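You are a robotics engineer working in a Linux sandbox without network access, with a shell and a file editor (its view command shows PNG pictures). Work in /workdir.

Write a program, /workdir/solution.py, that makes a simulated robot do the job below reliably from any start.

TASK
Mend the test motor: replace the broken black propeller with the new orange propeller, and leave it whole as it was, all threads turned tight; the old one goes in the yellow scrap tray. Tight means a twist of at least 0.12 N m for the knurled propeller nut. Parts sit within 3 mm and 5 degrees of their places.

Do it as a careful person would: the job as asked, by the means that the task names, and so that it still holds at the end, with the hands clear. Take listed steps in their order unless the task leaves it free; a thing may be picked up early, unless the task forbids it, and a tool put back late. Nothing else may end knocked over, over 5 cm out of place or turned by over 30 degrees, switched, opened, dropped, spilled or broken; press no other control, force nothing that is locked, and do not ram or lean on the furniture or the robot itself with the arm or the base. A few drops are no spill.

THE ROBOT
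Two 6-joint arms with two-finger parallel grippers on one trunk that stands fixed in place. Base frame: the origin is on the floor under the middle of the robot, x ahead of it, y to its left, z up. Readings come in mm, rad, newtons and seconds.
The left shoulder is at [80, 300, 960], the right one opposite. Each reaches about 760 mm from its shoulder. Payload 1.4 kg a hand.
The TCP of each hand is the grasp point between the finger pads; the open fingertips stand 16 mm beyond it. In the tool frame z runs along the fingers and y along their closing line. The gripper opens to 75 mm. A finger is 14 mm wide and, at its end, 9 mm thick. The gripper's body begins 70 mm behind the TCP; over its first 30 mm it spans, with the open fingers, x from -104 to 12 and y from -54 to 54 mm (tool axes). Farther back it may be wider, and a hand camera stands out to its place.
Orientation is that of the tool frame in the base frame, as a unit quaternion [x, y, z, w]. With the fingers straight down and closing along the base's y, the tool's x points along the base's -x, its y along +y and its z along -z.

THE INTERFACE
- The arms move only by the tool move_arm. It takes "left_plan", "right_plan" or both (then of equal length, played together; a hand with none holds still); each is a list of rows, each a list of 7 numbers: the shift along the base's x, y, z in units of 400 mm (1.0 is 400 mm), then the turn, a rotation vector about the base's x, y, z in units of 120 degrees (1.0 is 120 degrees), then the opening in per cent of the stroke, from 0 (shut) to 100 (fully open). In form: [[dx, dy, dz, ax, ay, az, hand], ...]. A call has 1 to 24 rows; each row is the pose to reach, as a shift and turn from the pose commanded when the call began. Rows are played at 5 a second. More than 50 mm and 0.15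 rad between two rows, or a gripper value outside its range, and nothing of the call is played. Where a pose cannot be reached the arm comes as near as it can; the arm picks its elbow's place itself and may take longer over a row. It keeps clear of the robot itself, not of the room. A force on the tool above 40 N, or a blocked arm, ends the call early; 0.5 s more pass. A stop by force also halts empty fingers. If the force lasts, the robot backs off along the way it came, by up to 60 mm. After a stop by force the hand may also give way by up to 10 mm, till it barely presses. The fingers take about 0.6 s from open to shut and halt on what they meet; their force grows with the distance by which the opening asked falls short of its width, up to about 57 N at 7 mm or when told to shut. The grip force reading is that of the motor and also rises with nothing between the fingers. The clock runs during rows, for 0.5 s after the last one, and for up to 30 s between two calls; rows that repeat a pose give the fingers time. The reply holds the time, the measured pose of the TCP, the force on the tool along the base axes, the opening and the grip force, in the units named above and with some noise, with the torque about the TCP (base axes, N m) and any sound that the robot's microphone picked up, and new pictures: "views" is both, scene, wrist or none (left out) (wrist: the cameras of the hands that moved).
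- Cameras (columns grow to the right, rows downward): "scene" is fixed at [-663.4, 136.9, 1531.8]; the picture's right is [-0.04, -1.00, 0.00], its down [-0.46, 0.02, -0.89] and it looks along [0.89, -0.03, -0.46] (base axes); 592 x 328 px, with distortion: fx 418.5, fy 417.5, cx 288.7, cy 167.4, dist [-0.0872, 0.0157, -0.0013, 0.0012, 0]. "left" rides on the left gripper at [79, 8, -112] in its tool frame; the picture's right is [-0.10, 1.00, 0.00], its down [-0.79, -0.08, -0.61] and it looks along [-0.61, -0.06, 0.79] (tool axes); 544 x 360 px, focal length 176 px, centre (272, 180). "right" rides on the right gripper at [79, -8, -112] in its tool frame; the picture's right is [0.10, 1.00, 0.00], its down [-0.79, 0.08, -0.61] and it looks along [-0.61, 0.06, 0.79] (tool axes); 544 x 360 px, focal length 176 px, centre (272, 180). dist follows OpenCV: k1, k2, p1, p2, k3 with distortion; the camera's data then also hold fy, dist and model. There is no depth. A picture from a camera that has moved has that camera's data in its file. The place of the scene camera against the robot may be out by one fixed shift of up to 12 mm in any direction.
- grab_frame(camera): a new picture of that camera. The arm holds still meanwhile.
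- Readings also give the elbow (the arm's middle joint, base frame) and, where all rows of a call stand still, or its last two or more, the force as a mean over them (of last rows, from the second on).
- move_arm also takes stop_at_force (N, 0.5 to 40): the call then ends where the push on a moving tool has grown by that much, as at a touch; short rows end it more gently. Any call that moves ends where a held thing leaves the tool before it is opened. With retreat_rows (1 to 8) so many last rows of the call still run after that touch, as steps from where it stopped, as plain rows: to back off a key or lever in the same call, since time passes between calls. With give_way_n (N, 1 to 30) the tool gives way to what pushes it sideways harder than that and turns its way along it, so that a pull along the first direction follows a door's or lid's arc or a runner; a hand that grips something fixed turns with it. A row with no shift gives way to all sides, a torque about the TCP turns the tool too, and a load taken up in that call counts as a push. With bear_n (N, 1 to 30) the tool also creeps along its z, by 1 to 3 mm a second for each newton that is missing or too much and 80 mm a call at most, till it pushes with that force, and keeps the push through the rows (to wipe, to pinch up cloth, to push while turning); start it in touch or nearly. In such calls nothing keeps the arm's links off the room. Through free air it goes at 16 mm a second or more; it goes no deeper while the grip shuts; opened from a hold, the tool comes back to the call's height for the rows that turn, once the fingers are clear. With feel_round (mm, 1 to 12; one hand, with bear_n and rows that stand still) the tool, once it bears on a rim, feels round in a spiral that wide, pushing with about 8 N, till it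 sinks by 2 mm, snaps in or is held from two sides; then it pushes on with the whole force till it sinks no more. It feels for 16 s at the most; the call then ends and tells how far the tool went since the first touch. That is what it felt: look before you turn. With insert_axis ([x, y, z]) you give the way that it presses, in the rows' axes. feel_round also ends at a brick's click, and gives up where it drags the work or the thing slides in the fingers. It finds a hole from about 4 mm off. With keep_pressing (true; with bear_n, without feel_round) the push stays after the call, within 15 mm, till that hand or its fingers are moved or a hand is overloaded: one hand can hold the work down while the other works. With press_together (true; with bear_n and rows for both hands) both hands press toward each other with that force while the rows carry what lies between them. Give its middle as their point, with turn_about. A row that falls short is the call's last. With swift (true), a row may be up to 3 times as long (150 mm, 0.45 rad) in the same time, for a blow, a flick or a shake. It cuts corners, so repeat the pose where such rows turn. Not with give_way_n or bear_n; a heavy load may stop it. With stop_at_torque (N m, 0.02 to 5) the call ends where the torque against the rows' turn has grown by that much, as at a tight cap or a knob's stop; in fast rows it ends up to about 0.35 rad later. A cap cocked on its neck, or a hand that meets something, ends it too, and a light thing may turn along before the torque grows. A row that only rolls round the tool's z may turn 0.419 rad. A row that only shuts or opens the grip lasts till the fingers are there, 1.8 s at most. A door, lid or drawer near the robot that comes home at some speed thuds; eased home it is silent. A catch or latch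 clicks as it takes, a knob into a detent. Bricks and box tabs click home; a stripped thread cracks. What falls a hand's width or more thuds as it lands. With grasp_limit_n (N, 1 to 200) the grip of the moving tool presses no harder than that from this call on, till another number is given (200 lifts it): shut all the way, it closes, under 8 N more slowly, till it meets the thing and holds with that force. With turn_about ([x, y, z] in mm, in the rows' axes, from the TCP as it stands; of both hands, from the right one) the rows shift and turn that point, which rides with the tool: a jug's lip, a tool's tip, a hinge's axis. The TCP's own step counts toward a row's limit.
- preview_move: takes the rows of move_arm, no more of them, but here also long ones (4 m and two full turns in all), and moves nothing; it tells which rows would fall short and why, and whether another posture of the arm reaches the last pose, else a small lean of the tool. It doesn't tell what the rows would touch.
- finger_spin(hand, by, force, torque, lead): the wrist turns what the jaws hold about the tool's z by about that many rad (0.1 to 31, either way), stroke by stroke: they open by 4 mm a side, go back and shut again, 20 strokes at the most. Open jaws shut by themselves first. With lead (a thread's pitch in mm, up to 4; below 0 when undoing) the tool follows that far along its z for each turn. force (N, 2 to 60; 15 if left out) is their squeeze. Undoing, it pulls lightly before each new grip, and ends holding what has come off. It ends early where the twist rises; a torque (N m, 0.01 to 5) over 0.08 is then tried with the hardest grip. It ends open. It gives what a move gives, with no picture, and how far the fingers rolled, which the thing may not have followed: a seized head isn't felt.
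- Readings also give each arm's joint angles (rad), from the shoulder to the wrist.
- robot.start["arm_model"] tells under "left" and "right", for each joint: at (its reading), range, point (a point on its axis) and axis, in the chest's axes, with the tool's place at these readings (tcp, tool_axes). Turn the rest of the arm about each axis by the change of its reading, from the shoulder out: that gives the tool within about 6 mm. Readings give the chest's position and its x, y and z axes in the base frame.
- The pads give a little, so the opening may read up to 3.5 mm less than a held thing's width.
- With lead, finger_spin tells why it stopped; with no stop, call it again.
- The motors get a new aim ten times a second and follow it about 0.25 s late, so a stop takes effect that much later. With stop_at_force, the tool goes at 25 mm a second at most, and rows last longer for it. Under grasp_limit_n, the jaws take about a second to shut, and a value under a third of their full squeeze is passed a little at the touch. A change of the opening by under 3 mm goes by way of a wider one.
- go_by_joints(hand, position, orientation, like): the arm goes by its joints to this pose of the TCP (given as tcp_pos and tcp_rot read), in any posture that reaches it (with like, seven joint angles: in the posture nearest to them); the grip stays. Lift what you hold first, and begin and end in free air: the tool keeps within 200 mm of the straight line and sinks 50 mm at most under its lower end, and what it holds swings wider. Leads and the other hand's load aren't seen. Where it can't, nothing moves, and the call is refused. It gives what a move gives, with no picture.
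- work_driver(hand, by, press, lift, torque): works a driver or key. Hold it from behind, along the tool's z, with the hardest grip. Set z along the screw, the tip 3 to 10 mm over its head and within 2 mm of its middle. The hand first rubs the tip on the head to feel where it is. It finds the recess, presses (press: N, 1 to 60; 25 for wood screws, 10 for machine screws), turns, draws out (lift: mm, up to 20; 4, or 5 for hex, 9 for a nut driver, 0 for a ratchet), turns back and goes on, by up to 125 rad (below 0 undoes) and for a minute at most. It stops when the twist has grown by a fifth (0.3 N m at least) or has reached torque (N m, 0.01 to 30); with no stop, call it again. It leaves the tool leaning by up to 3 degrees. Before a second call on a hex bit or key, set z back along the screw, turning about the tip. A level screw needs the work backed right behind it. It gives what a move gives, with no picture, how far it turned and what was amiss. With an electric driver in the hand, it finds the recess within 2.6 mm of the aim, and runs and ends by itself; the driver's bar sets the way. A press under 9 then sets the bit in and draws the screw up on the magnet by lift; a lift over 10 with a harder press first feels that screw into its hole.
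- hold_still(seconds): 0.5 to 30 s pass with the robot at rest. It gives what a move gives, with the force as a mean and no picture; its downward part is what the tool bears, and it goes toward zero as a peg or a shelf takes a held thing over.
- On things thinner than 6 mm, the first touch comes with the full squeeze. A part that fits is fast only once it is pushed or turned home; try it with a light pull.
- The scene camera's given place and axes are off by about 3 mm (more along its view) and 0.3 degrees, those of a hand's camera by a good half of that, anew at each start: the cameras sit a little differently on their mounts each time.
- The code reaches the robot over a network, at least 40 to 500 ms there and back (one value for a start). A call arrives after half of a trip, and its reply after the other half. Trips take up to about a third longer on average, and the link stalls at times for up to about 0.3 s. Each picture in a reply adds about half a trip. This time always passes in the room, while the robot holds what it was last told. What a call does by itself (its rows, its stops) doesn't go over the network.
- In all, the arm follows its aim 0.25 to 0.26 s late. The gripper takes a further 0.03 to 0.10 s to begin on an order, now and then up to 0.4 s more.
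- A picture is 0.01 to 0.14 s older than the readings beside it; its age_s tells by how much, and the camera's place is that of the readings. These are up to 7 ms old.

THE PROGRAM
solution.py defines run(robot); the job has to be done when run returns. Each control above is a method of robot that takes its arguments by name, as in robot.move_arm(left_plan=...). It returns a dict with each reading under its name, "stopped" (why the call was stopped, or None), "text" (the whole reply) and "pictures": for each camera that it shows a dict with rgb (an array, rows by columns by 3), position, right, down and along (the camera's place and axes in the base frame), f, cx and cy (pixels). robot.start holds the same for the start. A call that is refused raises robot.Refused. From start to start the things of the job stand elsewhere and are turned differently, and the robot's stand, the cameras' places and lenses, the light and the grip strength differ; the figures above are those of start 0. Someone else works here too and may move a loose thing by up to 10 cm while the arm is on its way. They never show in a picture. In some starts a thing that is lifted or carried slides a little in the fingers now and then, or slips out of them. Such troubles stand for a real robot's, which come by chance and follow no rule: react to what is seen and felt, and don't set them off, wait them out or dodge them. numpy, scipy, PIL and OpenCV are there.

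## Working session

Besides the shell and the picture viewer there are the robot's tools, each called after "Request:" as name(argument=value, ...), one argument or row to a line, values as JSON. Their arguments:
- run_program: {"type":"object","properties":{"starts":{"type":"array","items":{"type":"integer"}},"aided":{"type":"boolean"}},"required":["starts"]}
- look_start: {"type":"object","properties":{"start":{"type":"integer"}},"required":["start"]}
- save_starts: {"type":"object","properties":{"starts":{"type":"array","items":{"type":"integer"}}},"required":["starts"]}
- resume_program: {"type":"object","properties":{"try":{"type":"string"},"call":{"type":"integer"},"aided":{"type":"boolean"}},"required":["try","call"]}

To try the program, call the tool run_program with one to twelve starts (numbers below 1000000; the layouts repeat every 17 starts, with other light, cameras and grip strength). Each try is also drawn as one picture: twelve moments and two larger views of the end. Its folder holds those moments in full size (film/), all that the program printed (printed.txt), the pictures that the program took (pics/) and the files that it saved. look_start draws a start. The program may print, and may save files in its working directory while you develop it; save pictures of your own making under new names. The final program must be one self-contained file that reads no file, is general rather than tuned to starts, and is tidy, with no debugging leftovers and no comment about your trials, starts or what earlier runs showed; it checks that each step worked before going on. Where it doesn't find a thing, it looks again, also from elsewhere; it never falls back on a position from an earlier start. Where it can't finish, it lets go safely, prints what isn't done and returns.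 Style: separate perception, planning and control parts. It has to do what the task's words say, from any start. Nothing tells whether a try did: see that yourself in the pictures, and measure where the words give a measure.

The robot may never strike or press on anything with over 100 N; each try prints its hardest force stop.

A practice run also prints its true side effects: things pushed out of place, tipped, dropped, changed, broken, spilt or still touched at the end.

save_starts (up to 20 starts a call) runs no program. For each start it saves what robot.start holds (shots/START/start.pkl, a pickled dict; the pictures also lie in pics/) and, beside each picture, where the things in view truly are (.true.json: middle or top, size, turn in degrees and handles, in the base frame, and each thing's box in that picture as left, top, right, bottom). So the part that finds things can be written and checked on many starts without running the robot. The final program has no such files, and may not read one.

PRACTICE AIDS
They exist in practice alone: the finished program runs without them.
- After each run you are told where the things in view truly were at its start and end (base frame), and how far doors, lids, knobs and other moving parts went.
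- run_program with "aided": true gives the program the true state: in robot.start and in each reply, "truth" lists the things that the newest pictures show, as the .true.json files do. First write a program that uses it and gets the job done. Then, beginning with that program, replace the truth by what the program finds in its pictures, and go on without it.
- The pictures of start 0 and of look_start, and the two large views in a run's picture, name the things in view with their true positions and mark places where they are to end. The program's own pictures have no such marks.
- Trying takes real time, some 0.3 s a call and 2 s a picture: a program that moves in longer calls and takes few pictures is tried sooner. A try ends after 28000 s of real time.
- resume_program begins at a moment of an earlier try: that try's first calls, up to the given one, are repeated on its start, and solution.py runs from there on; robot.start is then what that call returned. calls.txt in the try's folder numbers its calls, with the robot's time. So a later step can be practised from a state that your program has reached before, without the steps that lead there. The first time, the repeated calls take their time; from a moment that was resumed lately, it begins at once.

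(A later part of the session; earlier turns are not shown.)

```bash
cd /workdir; cat src/f_job.py
```

```text
# =============================================================================
# The job
# =============================================================================

class Hand:
    """The working arm's skills, and what it knows of where the parts are."""

    TRAVEL_HEIGHT = 182.0
    MOST_SEARCHES = 16

    def __init__(self, arm):
        self.arm, self.planner = arm, None
        self.places = {part: level(UP * part.seat) for part in (NUT, CONE)}
        self.held = self.hold = self.grip = None
        self.lost, self.dim, self.first_views, self.searches = set(), set(), [], 0

    # ---- seeing

    def shapes(self, but=None):
        """The parts at their places, as things that hide others."""
        if self.held:
            self.places[self.held] = self.arm.tool @ self.hold
        return [piece for part, place in self.places.items() if part not in (but, TRAY, *self.lost)
                for piece in placed(place, plain(part.shape))]

    def look(self):
        """Take a picture, and correct the calibration by it if the stand is in sight."""
        arm = self.arm
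        view, doubt = arm.snapshot(), arm.calibration.doubt(arm.joints)
        shape = STAND + self.shapes()
        if CONE not in (self.held, *self.lost) and on_shaft(self.places[CONE]):
            shape += placed(self.places[CONE], CONE.shape)
        match = view.fit(np.eye(4), shape, doubt)
        if match.score < 0.7:
            match = best([match, view.fit(np.eye(4), shape, 4 * doubt, view.slide(np.eye(4), shape, 25), (8, 5, 3, 2))])
        view.shows_stand = match.score > 0.6 and match.count > 30
        if view.shows_stand:
            arm.calibration.add(arm.joints, view.camera, match)
            view.camera = arm.tool @ arm.mount
        return view

    def sees(self, view, part):
        """Whether a part is about where it was; its place is brought up to date."""
        place = self.places[part]
        if on_shaft(place):
            doubt = spread(0.3, 0.3, 2, 0.01, 0.01, 0.1)
        else:
            doubt = in_own_axes(place, spread(6, 6, 3 if part.period and not lying(place) else 0.5, 0.02, 0.02, 0.1))
        match = recognise(view, part, place, doubt)
        if match.score > 0.55:
            self.places[part] = level(place[:3, 3], heading(match.pose[:, 0])) if on_shaft(place) else match.pose
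        return match.score > 0.55

    def sees_seated(self, part):
        """Whether a new picture shows a part at its height on the shaft."""
        place = level(UP * part.seat, heading(self.places[part][:, 0]))
        match = recognise(self.look(), part, place, spread(0.3, 0.3, 3, 0.01, 0.01, 0.1))
        return match.score > 0.5 and match.pose[2, 3] < part.seat + 3.5

    def locate(self, views, part):
        """What some views tell of a part: its pose or None, and the places that are worth a closer look."""
        others = STAND[1:] + self.shapes(part)
        if part is NUT:
            others += placed(self.places[TRAY], TRAY.shape)
        known = self.planner.unknown < 10 if part in self.places else np.ones(GRID.shape[:2], bool)
        sure, hints = [], []
        for match in search(views, part, others, () if part in (NEW, TRAY) else self.first_views, 0.4 + 0.6 * known):
            plausible = known[cells_of(match.pose[:3, 3])]
            if match.score > (0.65 if plausible else 0.8):
                sure.append(match)
            elif plausible:
                hints.append(match.pose[:3, 3])
        if part in self.places and part is not TRAY:
            sure += [match for match in [find_on_shaft(views, part)] if match.score > 0.5]
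        return best(sure).pose, hints

    def seek(self, part, views=()):
        """Look round for a part until two pictures agree on where it is."""
        self.lost.add(part)
        self.searches += 1
        top, last = self.places.get(part, np.eye(4))[:3, 2:].T
        centres = [last] * int(norm(last[:2]) > 40) + [np.zeros(3), [0, -200, 0], [0, 170, 0]]
        viewpoints = [viewpoint for centre in centres for viewpoint in self.planner.viewpoints(centre)[:4]]
        views, inspected = list(views), [centres[0]]
        while True:
            place, hints = self.locate(views, part) if len(views) > 1 else (None, [])
            if place is not None:
                break
            if hints and min(norm((hints[0] - np.array(inspected))[:, :2])) > 40 and len(inspected) < 4:
                inspected.append(hints[0])
                viewpoints = self.planner.viewpoints(hints[0])[:3] + viewpoints
            if not viewpoints or self.searches > self.MOST_SEARCHES:
                raise Trouble(f"the {part.name} is nowhere to be seen")
            self.travel(viewpoints.pop(0))
            if not self.held and self.arm.stroke < 100:
                self.arm.open(FULL_OPENING)
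            views = views[-5:] + [self.look()]
        if on_shaft(place):
            height = np.clip(place[2, 3], NUT.seat, THREAD_TOP) if part is NUT else part.seat
            place = level(UP * height, heading(place[:, 0]))
        elif part.period and lying(place):
            place = raised(place, ground(carry(place, part.middle)) - carry(place, part.points)[:, 2].min())
        elif part is NEW and on_holder(place) and (part not in self.places or norm((place[:3, 3] - last)[:2]) > 10):
            self.planner.holder = level([*place[:2, 3], 0], heading(place[:, 0]))
        self.places[part] = part.facing(place, top) if part is NUT else place
        self.lost.remove(part)
        if not part.period and on_shaft(self.places[NEW]):
            blades = find_on_shaft(views, NEW)
            if blades.score > 0.5:
                self.places[NEW] = level(UP * NEW.seat, heading(blades.pose[:, 0]))

    def has_moved(self, view):
        """Whether a part seems to have left its place on the table; if so it is found again.

        One that turns out to be where it was is too `dim` there to be watched in passing.
        """
        for part, place in self.places.items():
            watched = part not in (self.held, OLD, *self.dim) and not on_shaft(place)
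            if watched and view.lacks(part, place, STAND + self.shapes(part)):
                self.seek(part, [view])
                if norm(carry(self.places[part], part.middle) - carry(place, part.middle)) < 8:
                    self.dim.add(part)
                return True
        return False

    def holds(self, play=4.0):
        """Whether the fingers stand as far apart as the part is wide; the pads give by about 1 mm."""
        return self.held is not None and abs(self.arm.opening - self.grip.width + 1) < play

    def check_hold(self):
        if not self.holds():
            raise Trouble(f"the {self.held.name} is not between the fingers")

    def measure_hold(self):
        """See how the held part lies in the fingers."""
        view = self.look()
        self.check_hold()
        if self.held.period:
            doubt = spread(2, 0.5, 1.5, 0.015, 0.04, 0.03)
        else:
            doubt = spread(2, 0.5, 0.5, 0.015, 0.02, 0.015)
        match = view.fit(self.arm.tool @ self.hold, self.held.shape, doubt, None, (8, 5, 3, 2, 2))
        if match.score > 0.4:
            self.hold = inverse(self.arm.tool) @ match.pose
        return view

    @property
    def height(self):
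        """Of the held part's underside."""
        return (self.arm.tool @ self.hold)[2, 3]

    # ---- moving things

    def travel(self, goal):
        """Go to a pose, over the top of everything unless it is close by."""
        arm = self.arm
        if norm((goal - arm.tool)[:2, 3]) > 25 or angle_between(goal, arm.tool) > 0.3:
            if arm.tool[2, 3] < self.TRAVEL_HEIGHT - 10:
                arm.move(raised(arm.tool, self.TRAVEL_HEIGHT - arm.tool[2, 3]))
            arm.swing(arm.posture(raised(goal, max(0, self.TRAVEL_HEIGHT - goal[2, 3]))))
        if norm((goal - arm.tool)[:3, 3]) > 5:
            arm.move(goal)

    def approach(self, part, grip, certain, higher=0.0):
        """Bring the open fingers to a grip. Tells whether they are there and nothing has moved meanwhile.

        Unless its place is `certain`, the part is looked for anew if it cannot be made out on the way.
        """
        first, tool = self.places[part], grip.tool
        for height in (45, 18):
            self.travel(hover(tool, height))
            self.arm.open(grip.opening)
            view = self.look()
            if self.has_moved(view):
                return False
            if not self.sees(view, part) and not certain:
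                self.seek(part, [view])
                return False
            place = self.places[part]
            if norm((place - first)[:3, 3]) > 12:
                return False
            axis = 0 if part.period else 2
            turned = wrap(heading(place[:, axis]) - heading(first[:, axis])) if abs(first[2, axis]) < 0.7 else 0
            tool = level(carry(place, part.middle), turned) @ pose(-carry(first, part.middle)) @ grip.tool
        self.arm.move(raised(tool, higher + 3), 6)
        self.arm.settle(raised(tool, higher), PAD, *((0.8, 1.2) if grip.square else (2, 2)))
        if norm(carry(self.arm.tool, PAD) - carry(raised(tool, higher), PAD)) > 4:
            self.planner.failed.append(grip.tool)
            self.arm.move(hover(tool, 45), 6)
            return False
        return True

    def take_hold(self, part, grip):
        """Shut the fingers on a part."""
        self.arm.shut(part.squeeze)
        place = self.places[part]
        if grip.square:
            place = level(place[:3, 3], heading(-self.arm.tool[:, 0] if part is NUT else place[:, 0]))
        self.held, self.grip, self.hold = part, grip, held_at(self.arm.tool, part, place)
        self.hold[1, 3] *= not grip.square

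    def lift(self):
        """Draw the held part straight up and clear of what it stood on."""
        start, before = self.arm.tool, self.height
        rise = max(SHAFT_TOP + 15 - before, 12) if on_shaft(start @ self.hold) else 22
        self.arm.move(raised(start, rise), 3, free=False)
        if self.height < before + rise - 10:
            self.let_go()
            raise Trouble("a part does not come off")
        self.arm.move(hover(start, max(rise + 5, 45)), 10)
        self.measure_hold()

    def shove(self, part, grip, certain):
        """Slide a part out of a place where it cannot be gripped, and see where it has got to."""
        arm = self.arm
        if self.approach(part, grip, certain):
            self.planner.failed.append(grip.tool)
            self.lost.add(part)
            tool = arm.tool
            if grip.width:
                tool = raised(tool, -5)
                arm.move(tool, 2, free=False)
                arm.shut(8)
            arm.move(pose(grip.shift) @ tool, 4, free=False)
            arm.open(grip.opening)
            arm.move(hover(arm.tool, 45), 8, free=False)
            self.places[part] = pose(grip.shift) @ self.places[part]
            self.seek(part, [self.look()])

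    def make_room(self, part):
        """Move the nut and the cone if they crowd a part on the table. Tells whether they did."""
        near = [other for other in (NUT, CONE) if other is not part and not on_shaft(self.places[other])
                and gap(carry(self.places[other], other.points), self.places[part], part.shape) < 40]
        for other in near:
            self.pick_up(other, insist=False)
            self.put_down(berth=50)
        return bool(near)

    def pick_up(self, part, insist=True):
        """Grip and lift a part, shoving it about first if need be and, to `insist`, moving others too."""
        higher, former, failures = 0.0, None, len(self.planner.failed)
        for _ in range(10):
            place = self.places[part]
            middle = carry(place, part.middle)
            certain, former = on_shaft(place) or (former is not None and norm(middle - former) < 6), middle
            loose = not on_shaft(place) and not on_holder(place)
            grip = self.planner.grip(part, place)
            shove = None
            if loose and (grip is None or len(self.planner.failed) >= failures + 2):
                shove = self.planner.shove(part, place)
            if shove:
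                self.shove(part, shove, certain)
                higher, failures = 0.0, len(self.planner.failed)
            elif grip is None:
                if not (loose and insist and self.make_room(part)):
                    break
            elif self.approach(part, grip, certain, higher):
                self.take_hold(part, grip)
                if self.holds(2.2):
                    self.lift()
                    return
                higher += 1.5 if self.arm.opening > grip.width else -1.0
                self.held = None
                self.arm.open(grip.opening)
                if not on_shaft(place):
                    self.planner.failed.append(grip.tool)
        self.lost.add(part)
        raise Trouble(f"the {part.name} cannot be got hold of")

    def let_go(self):
        if self.held:
            self.places[self.held], self.held = self.arm.tool @ self.hold, None
        self.arm.relax()
        self.arm.open(self.grip.opening)

    def put_down(self, berth=25):
        """Set the held part on a free spot of the table, `berth` away from the job's other things."""
        part = self.held
        for _ in range(3):
            place = self.planner.spot(part, self.hold, self.grip.opening, berth)
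            if place is None:
                raise Trouble(f"there is no room for the {part.name}")
            self.travel(hover(place @ inverse(self.hold), 35))
            if not self.has_moved(self.measure_hold()):
                break
        tool = place @ inverse(self.hold)
        tool = raised(tool, max(0, -carry(tool, hand_points(self.grip.width))[:, 2].min()))
        self.travel(hover(tool, 22))
        self.arm.move(raised(tool, 6), 6)
        self.arm.move(raised(tool, -4), 2, free=False)
        self.check_hold()
        self.let_go()
        self.arm.move(tool @ pose(-22 * UP), 8)
        self.arm.move(raised(tool @ pose(-35 * UP), 10))
        if tilt(place) <= 0.3:
            self.places[part] = level([*self.places[part][:2, 3], 0], heading(self.places[part][:, 0]))
        view = self.look()
        if tilt(place) > 0.3 or not self.sees(view, part):
            self.seek(part, [view])

    def fetch(self, part):
        """Pick a part up squarely, by way of the table if the first grip cannot be square."""
        for _ in range(4):
            self.pick_up(part)
            if self.grip.square:
                return
            self.put_down()
        raise Trouble(f"the {part.name} cannot be gripped squarely")

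    # ---- work on the shaft

    def aim_at_shaft(self, place):
        """Hold the part at a place just over the shaft. Gives the tool's pose."""
        if self.height > place[2, 3] + 9 or norm(self.arm.tool[:2, 3]) > 20:
            self.travel(raised(place, SHAFT_TOP + 20 - place[2, 3]) @ inverse(self.hold))
            self.measure_hold()
            self.arm.move(raised(place, 3) @ inverse(self.hold), 6)
        if not self.measure_hold().shows_stand:
            raise Trouble("the motor is not in sight")
        tool = place @ inverse(self.hold)
        self.arm.settle(tool, self.hold[:3, 3], along=1.8)
        return tool

    def push_down(self, tool, height):
        """From a pose over the shaft, aim the held part's underside at a height."""
        self.arm.move(raised(tool, height - (tool @ self.hold)[2, 3]), 2, free=False)
        self.check_hold()

    def thread_on(self, yaw, rim):
        """Lower the held part until its hole is well past a rim on the shaft. Gives the pose it started from."""
        for offset in ((0, 0), (0, 0), (1.2, 0), (-1.2, 0), (0, 1.2), (0, -1.2), (0, 0), (2.4, 0), (-2.4, 0),
                       (1.2, 1.2), (-1.2, -1.2), (1.2, -1.2), (-1.2, 1.2)):
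            tool = self.aim_at_shaft(level(UP * (rim + 4), yaw) @ pose([*offset, 0]))
            self.push_down(tool, rim - 7)
            if self.height < rim - 3:
                self.push_down(tool, rim - 14)
                if self.height < rim - 7:
                    return tool
            elif not self.held.period:
                self.hold = self.hold @ pose(UP * (rim - self.height))
            self.arm.move(raised(tool, rim + 7 - (tool @ self.hold)[2, 3]), 3, free=False)
        raise Trouble(f"the {self.held.name} does not go onto the shaft")

    def regrip_nut(self, yaw, squeeze=NUT.squeeze):
        """Take hold of the nut on the shaft with the hand at a yaw. Gives the tool's pose."""
        arm = self.arm
        tool = grasp(UP * (self.places[NUT][2, 3] + NUT.hold), yaw)
        if norm((tool - arm.tool)[:3, 3]) > 10:
            self.travel(raised(tool, 25))
            arm.open(NUT.width + 19)
            self.look()
            arm.move(raised(tool, 3), 6)
        else:
            now = self.planner.yaw() + wrap(heading(-arm.tool[:, 0]) - self.planner.yaw())
            arm.screw(grasp(tool[:3, 3], now), yaw - now, 0)
        self.look()
        arm.settle(tool, PAD, across=1.2, along=1.5)
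        self.grip = Grip(tool, NUT.width + 19, NUT.width, True)
        arm.shut(squeeze)
        self.held, self.hold = NUT, inverse(arm.tool) @ level(UP * self.places[NUT][2, 3], yaw)
        self.check_hold()
        return tool

    def release_nut(self, height):
        self.let_go()
        self.places[NUT] = level(UP * height)

    def recover(self):
        """After a mishap, get the hand empty and clear, and find the part that it held."""
        arm, part = self.arm, self.held
        if self.holds():
            self.lift()
            self.put_down()
        elif part:
            self.let_go()
            self.lost.add(part)
        if arm.tool[2, 3] < self.TRAVEL_HEIGHT:
            arm.move(hover(arm.tool, 40), 5, free=False)
        arm.regain()
        for part in list(self.lost):
            self.seek(part)

    def withdraw(self):
        """Lower what may still be held until it rests, and take the open hand up and well clear."""
        arm = self.arm
        if self.holds():
            points = np.r_[carry(arm.tool @ self.hold, self.held.points), carry(arm.tool, hand_points(self.grip.width))]
            with suppress(Trouble):
                arm.move(raised(arm.tool, -points[:, 2].min()), 4, free=False, stop_at_force=12)
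        if self.held:
            self.let_go()
        if arm.tool[2, 3] < self.TRAVEL_HEIGHT:
            arm.move(raised(arm.tool, self.TRAVEL_HEIGHT + 15 - arm.tool[2, 3]), 10, free=False)
        arm.open(FULL_OPENING)
        rest = arm.calibration.trunk @ pose([-50, 0, 110]) @ arm.chain.pose(arm.chain.home)
        arm.swing(arm.posture(rest))


class Job:
    """The steps of the job. Each can be begun again from wherever a mishap has left the parts."""

    ATTEMPTS = 5
    TIGHT = 0.22

    def __init__(self, robot):
        self.arms = [Arm(robot, side) for side in ("left", "right")]
        self.hand, self.nut_tight = None, False

    def steps(self):
        return [("find the motor, the tray and the new propeller", self.survey),
                ("take off the nose cone", self.take_off_cone),
                ("take off the nut", self.take_off_nut),
                ("put the old propeller in the tray", self.scrap_old),
                ("fit the new propeller", self.fit_new),
                ("put the nut on and tighten it", self.fit_nut),
                ("put the nose cone back", self.fit_cone)]

    def attempt(self, step):
        """Carry out a step, beginning again after a mishap. Tells whether it is done."""
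        for mishaps in range(self.ATTEMPTS):
            try:
                if mishaps and self.hand and self.hand.planner:
                    self.hand.recover()
                step()
                return True
            except Trouble as trouble:
                print(f"Mishap: {trouble}.")
        return False

    def finish(self):
        """Set down what may still be held and take the hand away."""
        for step in (self.hand.recover, self.hand.withdraw) if self.hand else ():
            try:
                step()
            except Trouble as trouble:
                print(f"Mishap: {trouble}.")

    def find_motor(self):
        """Look over the table with both hands. Gives the stand's pose in the base frame."""
        rests = [raised(arm.chain.pose(arm.chain.home), 60) for arm in self.arms]
        for arm, rest in zip(self.arms, rests):
            arm.calibration = Calibration(arm.chain, arm.mount)
            arm.swing(arm.posture(rest))
        for inward, distance in ((0.52, 350), (0.15, 350), (0.8, 350), (0.52, 260)):
            for arm, rest, sign in zip(self.arms, rests, (-1, 1)):
                place = np.r_[arm.shoulder[:2], 1010] + turn(UP * sign * inward) @ [distance, 0, 0]
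                arm.swing(arm.posture(arm.leaned(grasp(place, sign * inward), 0.44)))
                match = find_stand(arm.snapshot())
                arm.swing(arm.posture(rest))
                if match.score > 0.7:
                    return match.pose
        raise Trouble("the motor is nowhere to be seen")

    def survey(self):
        stand = self.find_motor()
        arm = min(self.arms, key=lambda arm: norm(arm.shoulder - stand[:3, 3]))
        outward = arm.outward(stand[:3, 3])
        arm.swing(arm.posture(arm.leaned(grasp(stand[:3, 3] + UP * 250 - 70 * outward, heading(outward)), 0.3)))
        view = arm.snapshot()
        match = find_stand(view)
        if match.score < 0.7:
            raise Trouble("the motor is not where it was seen")
        arm.calibration = Calibration(arm.chain, arm.mount, match.pose)
        arm.calibration.add(arm.joints, view.camera, match)
        hand = self.hand = Hand(arm)
        sights = [(view, arm.joints)]
        for side in (-1.2, 1.2, 0):
            arm.swing(arm.posture(grasp(UP * 192, heading(arm.outward(np.zeros(3))) + side)))
            sights.append((hand.look(), arm.joints))
        for view, joints in sights:
            view.camera = arm.calibration.tool(joints) @ arm.mount
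        views = [view for view, _ in sights]
        old = find_on_shaft(views, OLD)
        if old.score < 0.5:
            raise Trouble("the old propeller is not on the motor")
        hand.places[OLD] = level(UP * OLD.seat, heading(old.pose[:, 0]))
        hand.first_views = [view.without(STAND[1:] + hand.shapes()) for view in views]
        hand.planner = Planner(arm, bare_table(views), hand.places)
        hand.seek(NEW, views)
        hand.seek(TRAY, views)

    def take_off_cone(self):
        if on_shaft(self.hand.places[CONE]):
            self.hand.pick_up(CONE)
            self.hand.put_down()

    def take_off_nut(self):
        hand, arm = self.hand, self.hand.arm
        if not on_shaft(hand.places[NUT]):
            return
        rise, self.nut_tight = THREAD_PITCH * STROKE / np.pi, False
        for stroke in range(24):
            tool = hand.regrip_nut(hand.planner.yaw() - STROKE, NUT.squeeze if stroke else 60)
            height = hand.places[NUT][2, 3]
            if stroke or height < THREAD_TOP - 2:
                height += rise
                arm.screw(tool, 2 * STROKE, rise, free=False)
            before = hand.height
            arm.move(raised(arm.tool, 6), 3, free=False)
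            if hand.height > before + 2.5:
                hand.lift()
                hand.put_down()
                return
            hand.release_nut(height)
        raise Trouble("the nut does not come off")

    def scrap_old(self):
        hand, arm = self.hand, self.hand.arm
        if in_tray(hand.places[OLD], hand.places[TRAY]):
            return
        hand.pick_up(OLD)
        opening = hand.grip.width + 15
        for height in (80, 45):
            tool = hand.planner.over_tray(hand.hold, opening)
            if tool is None:
                raise Trouble("the tray is out of reach")
            hand.travel(raised(tool, height))
            view = hand.measure_hold()
            if not hand.sees(view, TRAY):
                hand.seek(TRAY, [view])
        tool = hand.planner.over_tray(hand.hold, opening)
        hand.travel(raised(tool, 40))
        arm.move(raised(tool, 10), 10)
        arm.move(tool, 3, free=False)
        hand.grip = hand.grip._replace(opening=opening)
        hand.let_go()
        arm.move(hover(tool, 70), 12)
        place = hand.places[OLD]
        hand.places[OLD] = level([*place[:2, 3], TRAY_FLOOR], heading(place[:, 0]))
        view = hand.look()
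        hand.sees(view, TRAY)
        if not hand.sees(view, OLD):
            hand.seek(OLD, [view])
        if not in_tray(hand.places[OLD], hand.places[TRAY]):
            raise Trouble("the old propeller is not in the tray")

    def lay_out(self):
        """Move a fallen nut or cone that could not be gripped with a propeller on the shaft."""
        hand = self.hand
        for part in (NUT, CONE):
            if hand.planner.ahead(part).grip(part, hand.places[part]) is None:
                hand.pick_up(part)
                hand.put_down()

    def uncover(self, part):
        """Strip the shaft again if a part has fallen where the blades keep the hand from it."""
        hand, place = self.hand, self.hand.places[part]
        if on_shaft(hand.places[NEW]) and 10 < norm(place[:2, 3]) < 150 and hand.planner.grip(part, place) is None:
            self.take_off_nut()
            hand.pick_up(NEW)
            hand.put_down()

    def fit_new(self):
        hand = self.hand
        if not (on_shaft(hand.places[NEW]) and hand.sees_seated(NEW)):
            self.lay_out()
            hand.fetch(NEW)
            yaw = hand.planner.mounting_yaw(NEW, hand.hold, heading(hand.planner.blades[:, 0]) + np.array([0, np.pi]))
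            hand.push_down(hand.thread_on(yaw, SHAFT_TOP), NEW.seat - 5)
            hand.let_go()
            hand.places[NEW] = level(UP * NEW.seat, yaw)
            hand.arm.move(raised(hand.arm.tool, 40), 10)
            if not hand.sees_seated(NEW):
                raise Trouble("the new propeller is not on its seat")

    def fit_nut(self):
        hand = self.hand
        if not on_shaft(hand.places[NUT]):
            self.uncover(NUT)
            if not on_shaft(hand.places[NEW]):
                self.fit_new()
            hand.fetch(NUT)
            hand.thread_on(hand.planner.yaw() + STROKE, SHAFT_TOP)
            hand.release_nut(THREAD_TOP)
        tight = self.tighten_nut()
        hand.arm.move(raised(hand.arm.tool, 30), 10)
        if not tight:
            self.take_off_nut()
            hand.places[NUT] = NUT.facing(hand.places[NUT], -UP)
            raise Trouble("the nut's thread does not catch, so it is upside down")
        if hand.places[NUT][2, 3] > NUT.seat + 3:
            self.take_off_nut()
            raise Trouble("the nut bound before it was down")
        if not hand.sees_seated(NUT):
            raise Trouble("the nut is not down on the propeller")
        self.nut_tight = True

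    def tighten_nut(self):
        """Turn the nut down. Tells whether the twist was twice read `TIGHT` over that of free turning."""
        hand, arm = self.hand, self.hand.arm
        twists = [0.04]
        for _ in range(20):
            tool = hand.regrip_nut(hand.planner.yaw() + STROKE)
            height, idle = hand.places[NUT][2, 3], np.median(twists[:12])
            count = 3 if height > NUT.seat + 2 else 14
            for _ in range(count):
                drop = THREAD_PITCH * STROKE / np.pi / count
                tool = arm.screw(tool, -2 * STROKE / count, -drop, free=False, load=arm.torques(-3 * UP))
                height = max(height - drop, NUT.seat)
                twists.append(arm.twist)
                if sum(twist > idle + self.TIGHT for twist in twists[-5:]) >= 2:
                    hand.release_nut(height)
                    return True
            hand.release_nut(height)
        return False

    def fit_cone(self):
        hand, arm = self.hand, self.hand.arm
        self.uncover(CONE)
        if not self.nut_tight:
            self.fit_nut()
        hand.fetch(CONE)
        yaw = hand.planner.mounting_yaw(CONE, hand.hold, np.radians(np.arange(-180, 180, 15)), 0.0)
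        arm.heard("snap")
        tool = hand.thread_on(yaw, NUT_TOP)
        for depth in (8, 13, 19, 26):
            hand.push_down(tool, CONE.seat - depth)
            if arm.heard("snap"):
                break
        else:
            raise Trouble("the nose cone does not snap home")
        hand.let_go()
        hand.places[CONE] = level(UP * CONE.seat, yaw)
        arm.move(raised(arm.tool, 45), 10)
        if not hand.sees_seated(CONE):
            raise Trouble("the nose cone is not on its seat")


def run(robot):
    job = Job(robot)
    steps = job.steps()
    while steps and job.attempt(steps[0][1]):
        steps.pop(0)
    job.finish()
    for name, _ in steps:
        print(f"Not done: {name}.")
    if not steps:
        print("The motor is mended.")
```

```bash
cd /workdir; cat src/e_control.py src/d_planning.py
```

```text
# =============================================================================
# Control
# =============================================================================

class Trouble(Exception):
    """A step of the job could not be done."""


class Arm:
    """Moves one arm in the calibrated frame, making up for the friction of its joints.

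    A joint comes to rest short of its aim by `band` on the side it came from, and
    off by a slowly changing `bias`; both are learned from the moves in free air.
    """

    STIFFNESS = np.array([80, 80, 80, 10, 10, 10.0])
    BACKLASH = np.array([0.002, 0, 0, 0, 0, 0])
    ROW_SHIFT, ROW_TURN, MOST_ROWS = 48.0, 0.145, 24

    def __init__(self, robot, side):
        self.robot, self.side = robot, side
        self.chain = Chain(robot.start, side)
        picture = robot.start["pictures"][side]
        given = inverse(self.chain.pose(self.chain.home)) @ camera_pose(picture)
        self.mount = measure_mount(picture, given, side, robot.start[side + "_opening"])
        self.calibration = Calibration(self.chain, self.mount)
        self.aim, self.bias, self.lean = self.chain.home, np.zeros(6), np.zeros(6)
        self.motors, self.slack = self.chain.home, np.zeros(6)
        self.band = np.array([6, 12, 11, 7, 6, 7]) * 1e-3
        self.stroke, self.sounds = 100.0, ""
        self.read(robot.start)

    # ---- readings

    def read(self, reply):
        """Take in a reply; the rounded joint angles are sharpened by the TCP's reading."""
        self.reply = reply
        self.sounds += str(reply.get("heard", ""))
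        motors = np.array(reply[self.side + "_joint angles"])[Chain.JOINTS]
        tool, jacobian = self.chain.motion(motors)
        shift, miss = jacobian[:3], reply[self.side + "_tcp_pos"] - tool[:3, 3]
        motors += shift.T @ np.linalg.solve(shift @ shift.T + 200 ** 2 * np.eye(3), miss)
        self.slack = np.clip(self.slack + motors - self.motors, -self.BACKLASH, self.BACKLASH)
        self.motors = motors

    @property
    def joints(self):
        return self.motors - self.slack

    @property
    def tool(self):
        return self.calibration.tool(self.joints)

    @property
    def opening(self):
        return self.reply[self.side + "_opening"]

    @property
    def twist(self):
        """The torque that the tool bears about the vertical, in N m."""
        return self.reply[self.side + "_moment"][2]

    @property
    def shoulder(self):
        return carry(self.calibration.base, self.chain.points[0])

    def outward(self, place):
        """The level direction from the shoulder to a place."""
        return unit((np.asarray(place) - self.shoulder) * [1, 1, 0])

    def leaned(self, tool, angle):
        """A tool pose with the fingers swung away from the shoulder."""
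        return pose(tool[:3, 3], turn(np.cross(self.outward(tool[:3, 3]), UP) * angle) @ tool[:3, :3])

    def solve(self, goal, near=None, lean=0.9, margin=0.025):
        """The joint readings for a pose, leaned by as little as it takes and `lean` at most, or None."""
        near, angle = self.chain.home if near is None else near, 0.0
        while angle <= lean:
            joints = self.calibration.joints(self.leaned(goal, angle), near)
            lack = 0.2 if joints is None else margin - self.chain.margin(joints)
            if lack <= 0:
                return joints
            angle += np.clip(0.4 * lack, 0.003, 0.08)
            near = near if joints is None or lack > 1 else joints
        return None

    def posture(self, goal, near=None):
        """Like `solve`, for a pose that has to be in reach."""
        joints = self.solve(goal, near)
        if joints is None:
            raise Trouble("a pose is out of reach")
        return joints

    # ---- commands

    def send(self, aims, **options):
        """Play a list of joint aims, in as many rows and calls as they need."""
        frames, postures = [self.chain.pose(self.aim)], [self.aim]
        for aim in aims:
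            aim = np.clip(aim, self.chain.limits[:, 0] + 0.005, self.chain.limits[:, 1] - 0.005)
            step, last = twist(inverse(frames[-1]) @ self.chain.pose(aim)), postures[-1]
            count = int(max(norm(step[:3]) / self.ROW_SHIFT, norm(step[3:]) / self.ROW_TURN) * 1.02) + 1
            for share in np.arange(1, count + 1) / count:
                postures.append(last + share * (aim - last))
                frames.append(self.chain.pose(postures[-1]))
        for first in range(0, len(frames) - 1, self.MOST_ROWS):
            origin, *batch = frames[first:first + self.MOST_ROWS + 1]
            rows = [[*(frame - origin)[:3, 3] / 400,
                     *rotvec(frame[:3, :3] @ origin[:3, :3].T) / np.radians(120), self.stroke]
                    for frame in batch]
            try:
                self.read(self.robot.move_arm(**{self.side + "_plan": np.array(rows).tolist()}, **options))
            except self.robot.Refused as refusal:
                raise Trouble(f"a move was refused ({refusal})") from None
            self.aim = postures[first + len(batch)]
            if self.reply["stopped"]:
                self.aim, self.lean = self.joints + self.bias, np.zeros(6)
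                raise Trouble(f"the arm was stopped ({self.reply['stopped']})")

    def follow(self, path, free=True, load=np.zeros(6)):
        """Pass through a list of joint readings; `load` is a joint torque to add on top."""
        aims, last = [], self.joints
        for joints in path:
            moving = np.abs(joints - last) > 0.0007
            self.lean = np.where(moving, np.sign(joints - last), self.lean)
            last = np.where(moving, joints, last)
            aims.append(joints + self.bias + self.band * self.lean + load / self.STIFFNESS)
        before = self.joints
        self.send(aims + aims[-1:])
        swept = np.ptp([before, *path], axis=0) > 0.01
        self.slack = np.where(swept, self.BACKLASH * self.lean, self.slack)
        if free and norm((self.chain.pose(path[-1]) - self.chain.pose(self.joints))[:3, 3]) > 22:
            self.relax()
            raise Trouble("the hand has run into something")
        if free:
            short = np.clip(path[-1] - self.joints, -0.015, 0.015)
            self.bias = self.bias + 0.35 * short
            learn = 0.15 * (np.abs(self.joints - before) > 0.003)
            self.band = np.clip(self.band + learn * short * self.lean, 0.002, 0.025)

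    def trace(self, course, count):
        """Joint readings along a course, a function from 0..1 to poses, easing in and out."""
        shares = np.arange(1, count + 1) / count
        if count > 2:
            shares = np.r_[shares[0] / 2, shares[:-1], 1 - shares[0] / 3, 1]
        path = [self.joints]
        for share in shares:
            path.append(self.posture(course(share), path[-1]))
        return path[1:]

    def move(self, goal, step=25.0, **options):
        """Go straight to a pose, by `step` a row."""
        start = self.tool
        count = int(max(norm((goal - start)[:3, 3]) / step, angle_between(start, goal) / 0.13)) + 1
        self.follow(self.trace(lambda share: between(start, goal, share), count), **options)

    def screw(self, start, angle, rise, **options):
        """From the pose `start`, turn about the shaft while rising. Gives the pose aimed at."""
        def course(share):
            return level(UP * rise * share, angle * share) @ start
        self.follow(self.trace(course, int(abs(angle) / 0.13) + 1), **options)
        return course(1)

    def swing(self, joints, pace=0.1):
        """Go to a posture by the joints."""
        start = self.joints
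        count = int(np.max(np.abs(joints - start) * [1, 1, 1, 0.7, 0.7, 0.7]) / pace) + 1
        shares = np.r_[0.4, np.arange(1, count), count - 0.3, count] / count
        self.follow([start + share * (joints - start) for share in shares])

    def settle(self, goal, point=(0, 0, 0), across=0.5, along=1.2, askew=0.02, tries=25):
        """Bring a point that rides with the tool to where it is at `goal`, with the lightest joints that can."""
        axes = self.calibration.tool(self.posture(goal, self.joints))[:3, :3]
        limits, bias = np.array([across, across, along, askew, askew, askew]), self.bias
        for _ in range(tries):
            if np.abs(self.bias - bias).max() > 0.025:
                self.bias = bias
                self.relax()
                break
            tool = self.tool
            miss = np.r_[carry(goal, point) - carry(tool, point), rotvec(axes @ tool[:3, :3].T)] / limits
            if max(norm(miss[:2]), abs(miss[2]), norm(miss[3:])) < 1 and not self.lean[1]:
                return True
            slopes = self.calibration.slopes(self.joints)[:, :6]
            slopes[:3] += np.cross(slopes[3:].T, carry(tool, point)).T
            slopes /= limits[:, None]
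            for movers in ([3, 4, 5], [0, 3, 4, 5], [2, 3, 4, 5], [0, 2, 3, 4, 5], [0, 1, 2, 3, 4, 5]):
                joints = self.joints.copy()
                joints[movers] += np.linalg.lstsq(slopes[:, movers], miss, rcond=None)[0]
                if norm(miss - slopes @ (joints - self.joints)) < 0.8 and self.chain.margin(joints) > 0.01:
                    break
            self.lean = np.zeros(6)
            self.follow([joints])
        return False

    def torques(self, force=(0, 0, 0), moment=(0, 0, 0)):
        """The joint torques with which the tool exerts a force (N) and a moment (N m)."""
        jacobian = self.chain.motion(self.joints + self.calibration.offsets)[1]
        axes = self.calibration.base[:3, :3].T
        return jacobian[:3].T @ axes @ force / 1000 + jacobian[3:].T @ axes @ moment

    def heard(self, sound):
        """Whether a sound was picked up since the last asking."""
        sounds, self.sounds = self.sounds, ""
        return sound in sounds

    def relax(self):
        """Stop pushing on anything."""
        self.lean = np.zeros(6)
        self.follow([self.joints], free=False)

    def regain(self):
        """Rows count from the commanded pose, which is unsure after a stop. Set it anew, in free air."""
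        tool = self.chain.pose(self.joints)
        with suppress(self.robot.Refused):
            self.read(self.robot.go_by_joints(hand=self.side, position=tool[:3, 3].tolist(),
                                              orientation=Rotation.from_matrix(tool[:3, :3]).as_quat().tolist(),
                                              like=np.insert(self.joints, 2, 0).tolist()))
            self.aim, self.bias, self.lean = self.joints, np.zeros(6), np.zeros(6)

    def open(self, width):
        self.stroke = min(100.0, 100 * width / FULL_OPENING)
        self.send([self.aim] * 2)

    def shut(self, force):
        self.stroke = 0.0
        self.send([self.aim] * 2, grasp_limit_n=force)

    def snapshot(self):
        """A picture from the hand, once it is at rest."""
        for _ in range(4):
            before = self.joints
            self.send([self.aim], views="wrist")
            if np.abs(self.joints - before).max() < 0.008:
                break
        view = View(self.reply["pictures"][self.side], self.tool @ self.mount)
        view.hide_hand(self.tool, self.side, self.opening)
        return view


# =============================================================================
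# Planning
# =============================================================================

# A way to take hold of a part. With a `square` grip it can go straight onto the shaft.
# A grip with a `shift` only serves to move the part along the table; with no `width` it merely pushes.
Grip = namedtuple("Grip", "tool opening width square shift", defaults=(False, None))

PAD = np.array([0.0, 0.0, 10.0])
STROKE = 1.6


def hover(tool, height):
    """A pose on the way to or from a grip: straight above it at first, then back along the fingers."""
    return raised(tool, min(height, 22)) @ pose(-UP * max(height - 22, 0))


def pinch(point, line, pitch):
    """The tool's pose for closing the pads along a line through a point, swung about it from the steepest."""
    fingers = unit(line * line[2] - UP)
    return pose(point, np.c_[np.cross(line, fingers), line, fingers] @ turn([0, pitch, 0])) @ pose(-PAD)


def held_at(tool, part, place):
    """A part's pose in the tool's frame. A propeller fits either way up, so its top is taken to face the wrist."""
    return part.facing(inverse(tool) @ place, -UP) if part.period else inverse(tool) @ place


def on_shaft(place):
    return norm(place[:2, 3]) < 4 and place[2, 3] > 90


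def lying(place):
    return tilt(place) > 0.75


def on_holder(place):
    return abs(place[2, 3] - HOLDER_HEIGHT) < 9 and tilt(place) < 0.15


def in_tray(place, tray):
    points = carry(inverse(tray) @ place, OLD.points)
    return (np.abs(points) < [126, 50, 45]).all() and points[:, 2].mean() < 25


class Planner:
    """Chooses grips, viewpoints and places to set things down, for one arm."""

    def __init__(self, arm, table, places):
        self.arm, self.places, self.table = arm, places, table
        self.blades, self.holder, self.reserved, self.failed = places[OLD], None, [], []
        self.room = CELL * cv2.distanceTransform(table.astype(np.uint8), cv2.DIST_L2, 5)

    @cached_property
    def unknown(self):
        """How deep each cell lies in what is neither bare table nor one of the job's things."""
        unknown = ~self.table
        for place, shape in [(np.eye(4), STAND)] + [(place, part.shape) for part, place in self.places.items()]:
            unknown &= footprint(place, shape, len(GRID)) > 45
        return CELL * cv2.distanceTransform(unknown.astype(np.uint8), cv2.DIST_L2, 5)

    @cached_property
    def margin(self):
        """How far each cell lies from the table's edge and from other people's things."""
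        return CELL * cv2.distanceTransform((self.unknown < 8).astype(np.uint8), cv2.DIST_L2, 5)

    def overhang(self, tool, opening):
        """How far the low parts of the hand reach over what is not known."""
        hand = carry(tool, hand_points(opening))
        return self.unknown[cells_of(hand[hand[:, 2] < 110])].max(initial=0)

    def yaw(self, place=(0, 0, 0)):
        """The heading of the arm's plane through a place."""
        return heading(self.arm.outward(place))

    def obstacles(self, but):
        things = [(np.eye(4), [BASE] + STAND[2:]), (self.arm.calibration.trunk, ROBOT_FRONT)] + self.reserved
        if self.holder is not None:
            things.append((self.holder, HOLDER))
        return things + [(place, TRAY_WALLS if part is TRAY else part.shape)
                         for part, place in self.places.items() if part is not but]

    def ahead(self, part):
        """The planner for the time when a part is fitted: for the nut and the cone, a propeller is on the shaft."""
        later = copy(self)
        later.reserved = [] if part.period else [(self.blades, NEW.shape)]
        return later

    def clearance(self, tool, opening, part):
        """How near the hand comes to anything but `part` on its way to a pose."""
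        hand = hand_points(opening)
        points = np.concatenate([carry(hover(tool, height), hand) for height in (0, 15, 35, 60, 90, 120)])
        return min(gap(points, place, shape) for place, shape in self.obstacles(part))

    def reach(self, tool, point):
        """The pose leaned about a point of the tool until it is in easy reach, and a cost; or None."""
        joints = self.arm.solve(hover(tool, 40), margin=0.05)
        if joints is None:
            return None, np.inf
        axes = self.arm.calibration.tool(joints)[:3, :3]
        leaned = pose(carry(tool, point) - axes @ point, axes)
        cost = 60 * angle_between(tool, leaned) + 12 * max(0, 1.1 - joints[2]) + abs(joints[5]) ** 2
        return leaned, cost

    # ---- grips

    def grips(self, part, place):
        """Grips on a part, before reach and clearance are looked at, each with a cost."""
        upright = tilt(place) < (0.07 if part.period else 0.3)
        frame = level(place[:3, 3], heading(place[:, 0])) if upright else place
        body = carry(frame, UP * min(part.hold - PAD[2], part.middle[2] if lying(place) else np.inf))
        if part.period:
            spans = [] if lying(place) or on_holder(place) else [(frame[:3, 1], part.width)]
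        elif upright or tilt(place) > np.pi - 0.3:
            spans = [(turn(UP * (self.yaw(body) + yaw))[:, 1], part.width) for yaw in np.arange(0, np.pi, np.pi / 12)]
        else:
            spans = [(unit(np.cross(UP, frame[:3, 2])), part.width)]
            if lying(place) and part is NUT:
                spans.append((frame[:3, 2], part.thickness))
        pitches = [0] if on_shaft(place) else [0, -0.25, -0.45, 0.3, 0.6, 0.8]
        for (line, width), sign, pitch, play in product(spans, (1, -1), pitches, (19, 10)):
            square = upright and not pitch
            cost = 19 - play + 40 * (not square) + 20 * abs(pitch)
            yield Grip(pinch(body, sign * line, pitch), width + play, width, square), cost
        if part.period and not lying(place) and not on_shaft(place):
            for side, station, sign, pitch in product((0, np.pi), (48, 34, 66), (1, -1), (0, -0.25, 0.25, 0.5)):
                blade = frame @ level(0, side) @ pose([station, 0, BLADE_HEIGHT], turn([BLADE_PITCH, 0, 0]))
                if blade[2, 3] > 13:
                    cost = 30 + abs(station - 48) + 25 * abs(pitch)
                    yield Grip(pinch(blade[:3, 3], sign * blade[:3, 1], pitch), 42, 19.5), cost

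    def shoves(self, part, place):
        """Ways to slide a part to where it has more room, each with a cost.

        A propeller is pinched by a blade and dragged; the nut or the cone is pushed with the shut fingers.
        """
        points, middle, things = carry(place, part.points), carry(place, part.middle), self.obstacles(part)
        for yaw, length in product(np.radians(np.arange(0, 360, 30)), (35, 70)):
            way = turn(UP * (heading(place[:, 0]) + yaw))[:, 0]
            swept = np.concatenate([points + share * length * way for share in (0.1, 0.25, 0.5, 0.75, 1)])
            if (any(gap(swept, *thing) < min(gap(points, *thing), 3) - 2 for thing in things)
                    or self.margin[cells_of(middle + length * way)] < 40):
                continue
            cost = 2 * (70 - min(70, *(gap(middle + length * way, *thing) for thing in things)))
            if part.period:
                starts = [(carry(place, [station, 0, BLADE_HEIGHT]), unit(np.cross(UP, place[:3, 0])), 36, 15)
                          for station in (-82, -62, 62, 82) if station > part.points[:, 0].min() + 8]
            else:
                behind = middle - way * (((middle - points) @ way).max() + 12)
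                starts = [(behind, line, 0, 0) for line in (way, np.cross(UP, way))]
            for (point, line, opening, width), sign, pitch in product(starts, (1, -1), (0, -0.3, 0.3, 0.6)):
                tool = pinch(np.r_[point[:2], max(point[2] - 4, FINGERTIP - PAD[2])], sign * line, pitch)
                yield Grip(tool, opening, width, False, way * (length + 8 * (not width))), cost + 20 * abs(pitch)

    def topples(self, part, place):
        """Ways to tip over a propeller that stands on edge: one open finger sweeps over the top of its hub."""
        if part.period and lying(place):
            hub, axis = carry(place, part.middle), unit(place[:3, 2] * [1, 1, 0])
            for way, sign, pitch in product((axis, -axis), (1, -1), (0, -0.3, 0.3)):
                room = min(gap(carry(place, part.points) + 15 * way, *thing) for thing in self.obstacles(part))
                tool = pinch(hub + 10 * way + 7 * UP, sign * axis, pitch)
                yield Grip(tool, 42, 0, False, 30 * way + 8 * UP), 20 * abs(pitch) - 10 * np.clip(room, -5, 10)

    def choose(self, part, place, options):
        """The best of some grips, brought into reach and clear of the ground; or None."""
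        floor = min(carry(place, part.points)[:, 2].min(), 5) if not on_shaft(place) else place[2, 3]
        chosen, least = None, np.inf
        for grip, cost in sorted(options, key=lambda option: option[1]):
            tool, strain = self.reach(grip.tool, PAD) if cost < least else (None, np.inf)
            if cost + strain >= least:
                continue
            hand = carry(tool, hand_points(grip.opening))
            lift = max(0, (np.maximum(floor, ground(hand)) + 1 - hand[:, 2]).max())
            tool, skew = raised(tool, lift), norm(np.cross(tool[:3, 1], grip.tool[:3, 1]))
            square = grip.square and angle_between(tool, grip.tool) < 0.02
            jaws = carry(tool, np.linspace([0, -grip.opening / 2, FINGERTIP], [0, grip.opening / 2, FINGERTIP], 15))
            clearance = min(self.clearance(tool, grip.opening, part), gap(jaws, self.places[TRAY], TRAY_WALLS))
            if grip.shift is not None:
                ends = [pose(share * grip.shift) @ tool for share in (0.5, 1)]
                clearance = min(clearance, *(self.clearance(end, grip.opening, part) for end in ends))
                strain += self.reach(ends[-1], PAD)[1] + 0.4 * self.overhang(ends[-1], grip.opening)
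            cost += (strain + 4 * lift + 30 * (square != grip.square) + 600 * max(0, skew - 0.13)
                     + 3 * max(0, 12 - clearance) + 0.4 * self.overhang(tool, grip.opening)
                     + 40 * sum(norm((tool - failed)[:3, 3]) < 8 and angle_between(tool, failed) < 0.2
                                for failed in self.failed))
            if lying(place) and grip.shift is None:
                rest = self.righted(part, held_at(tool, part, place), grip.opening)
                cost += 150 * max(0, tilt(rest) - part.rights + 0.4)
            if cost < least and clearance > 0 and lift < 5:
                chosen, least = grip._replace(tool=tool, square=square), cost
        return chosen

    def grip(self, part, place):
        return self.choose(part, place, self.grips(part, place))

    def shove(self, part, place):
        return self.choose(part, place, self.topples(part, place)) or self.choose(part, place, self.shoves(part, place))

    # ---- places

    def righted(self, part, hold, opening):
        """The most upright pose in which a part held at `hold` can be set on the table."""
        fingers, hand = hold[2, :3], hand_points(opening)
        for angle in np.arange(0, np.arccos(np.clip(-fingers[2], -1, 1)) + 0.04, 0.04):
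            rest = part.resting(turn(angle * unit(np.cross(UP, fingers))))
            if carry(rest @ inverse(hold), hand[hand[:, 2] < -10])[:, 2].min() > 3:
                break
        return rest

    def handy(self, part, place):
        """Whether a part at a place can be gripped squarely or, if it lies on its side, so as to right it."""
        grip = self.ahead(part).grip(part, place)
        if grip is None or tilt(place) < part.rights:
            return grip is not None and grip.square
        return tilt(self.righted(part, held_at(grip.tool, part, place), grip.opening)) < part.rights - 0.05

    def spot(self, part, hold, opening, berth):
        """Where on the bare table to set down a part that the hand holds at `hold`, or None.

        A place is preferred where it is handy for the next grip. A part that cannot be
        righted from this grip is laid so that the hand can take it the other way round.
        """
        rest = self.righted(part, hold, opening)
        rises = tilt(rest) < part.rights
        if not rises:
            rest = part.resting(turn(unit(rotvec(rest[:3, :3])) * max(part.topple, tilt(rest))))
        cells = GRID[::6, ::6][(self.room[::6, ::6] > 25) & (norm(GRID[::6, ::6]) < 230)]
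        away, options = cells - self.arm.shoulder[:2], []
        for yaw in np.radians(np.arange(0, 360, 15)):
            outline = cells_of(cells[:, None] + carry(level(0, yaw) @ rest, part.points[::3])[:, :2])
            room, margin = self.room[outline].min(1), self.margin[outline].min(1)
            wrist = np.abs(wrap(heading(np.cross(level(0, yaw)[:3, :3] @ (rest @ inverse(hold))[:3, 1], UP))
                                - heading(away.T)))
            strain = 5 * wrist ** 2 if rises else 60 * np.abs(wrist - np.pi / 2)
            costs = (0.4 * norm(cells) - np.minimum(room, 50) - 0.7 * np.minimum(margin, 100)
                     + np.maximum(np.abs(norm(away) - 340) - 60, 0) + strain)
            fit = (room > 10) & (wrist < (np.pi if tilt(rest) > 0.1 else 2))
            options += [(cost, *cell, yaw) for cost, cell in zip(costs[fit], cells[fit])]
        free = []
        for _, x, y, yaw in sorted(options):
            place = level([x, y, 0], yaw) @ rest
            tool = place @ inverse(hold)
            if (self.overhang(tool, opening) < 15
                    and min(gap(carry(place, part.points), *thing) for thing in self.obstacles(part)) > berth
                    and self.arm.solve(hover(tool, 40), lean=0, margin=0.05) is not None
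                    and self.clearance(tool, opening, part) > 12):
                if self.handy(part, level([x, y, 0], yaw) if rises else place):
                    return place
                free.append(place)
                if len(free) > 60:
                    break
        return free[0] if free else None

    def over_tray(self, hold, opening):
        """The tool's pose for leaving the old propeller in the tray, as low as may be; or None."""
        chosen, least = None, np.inf
        for along, yaw, roll in product((-20, 0, 20), (0, np.pi), (0, -0.3, 0.3, -0.55, 0.55)):
            place = self.places[TRAY] @ level([along, 0, 0], yaw) @ pose([-11, 0, 0], turn([roll, 0, 0]))
            tool, cost = self.reach(place @ inverse(hold), hold[:3, 3])
            cost = 0.3 * cost + 20 * abs(roll) + 0.1 * abs(along)
            if cost >= least:
                continue
            points = np.r_[carry(tool @ hold, OLD.points), carry(tool, hand_points(opening))]
            tool = raised(tool, TRAY_FLOOR + 2 - points[:, 2].min())
            while cost + (tool @ hold)[2, 3] < min(least, 100):
                if self.clearance(tool, opening, OLD) > 6:
                    chosen, least = tool, cost + (tool @ hold)[2, 3]
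                tool = raised(tool, 3)
        return chosen

    def mounting_yaw(self, part, hold, yaws, former=None):
        """Of the yaws that a held part may have on the shaft, one that is easy for the arm and near its `former`."""
        def cost(yaw):
            strain = self.reach(level(UP * part.seat, yaw) @ inverse(hold), PAD)[1]
            return strain if former is None else strain + 6 * abs(wrap(yaw - former))
        return min(yaws, key=cost)

    def viewpoints(self, place):
        """Poses from which the hand's camera sees all round a place, the nearest first."""
        outward, poses = self.arm.outward(place), []
        for back, side in ((0, -1.2), (0, 1.2), (0, 0), (100, 0), (100, 1.4), (100, -1.4)):
            point = np.r_[place[:2], 190 + 0.2 * back] - back * outward
            if 200 < norm((point - self.arm.shoulder)[:2]) < 520:
                poses.append(grasp(point, heading(outward) + side))
        return poses
```

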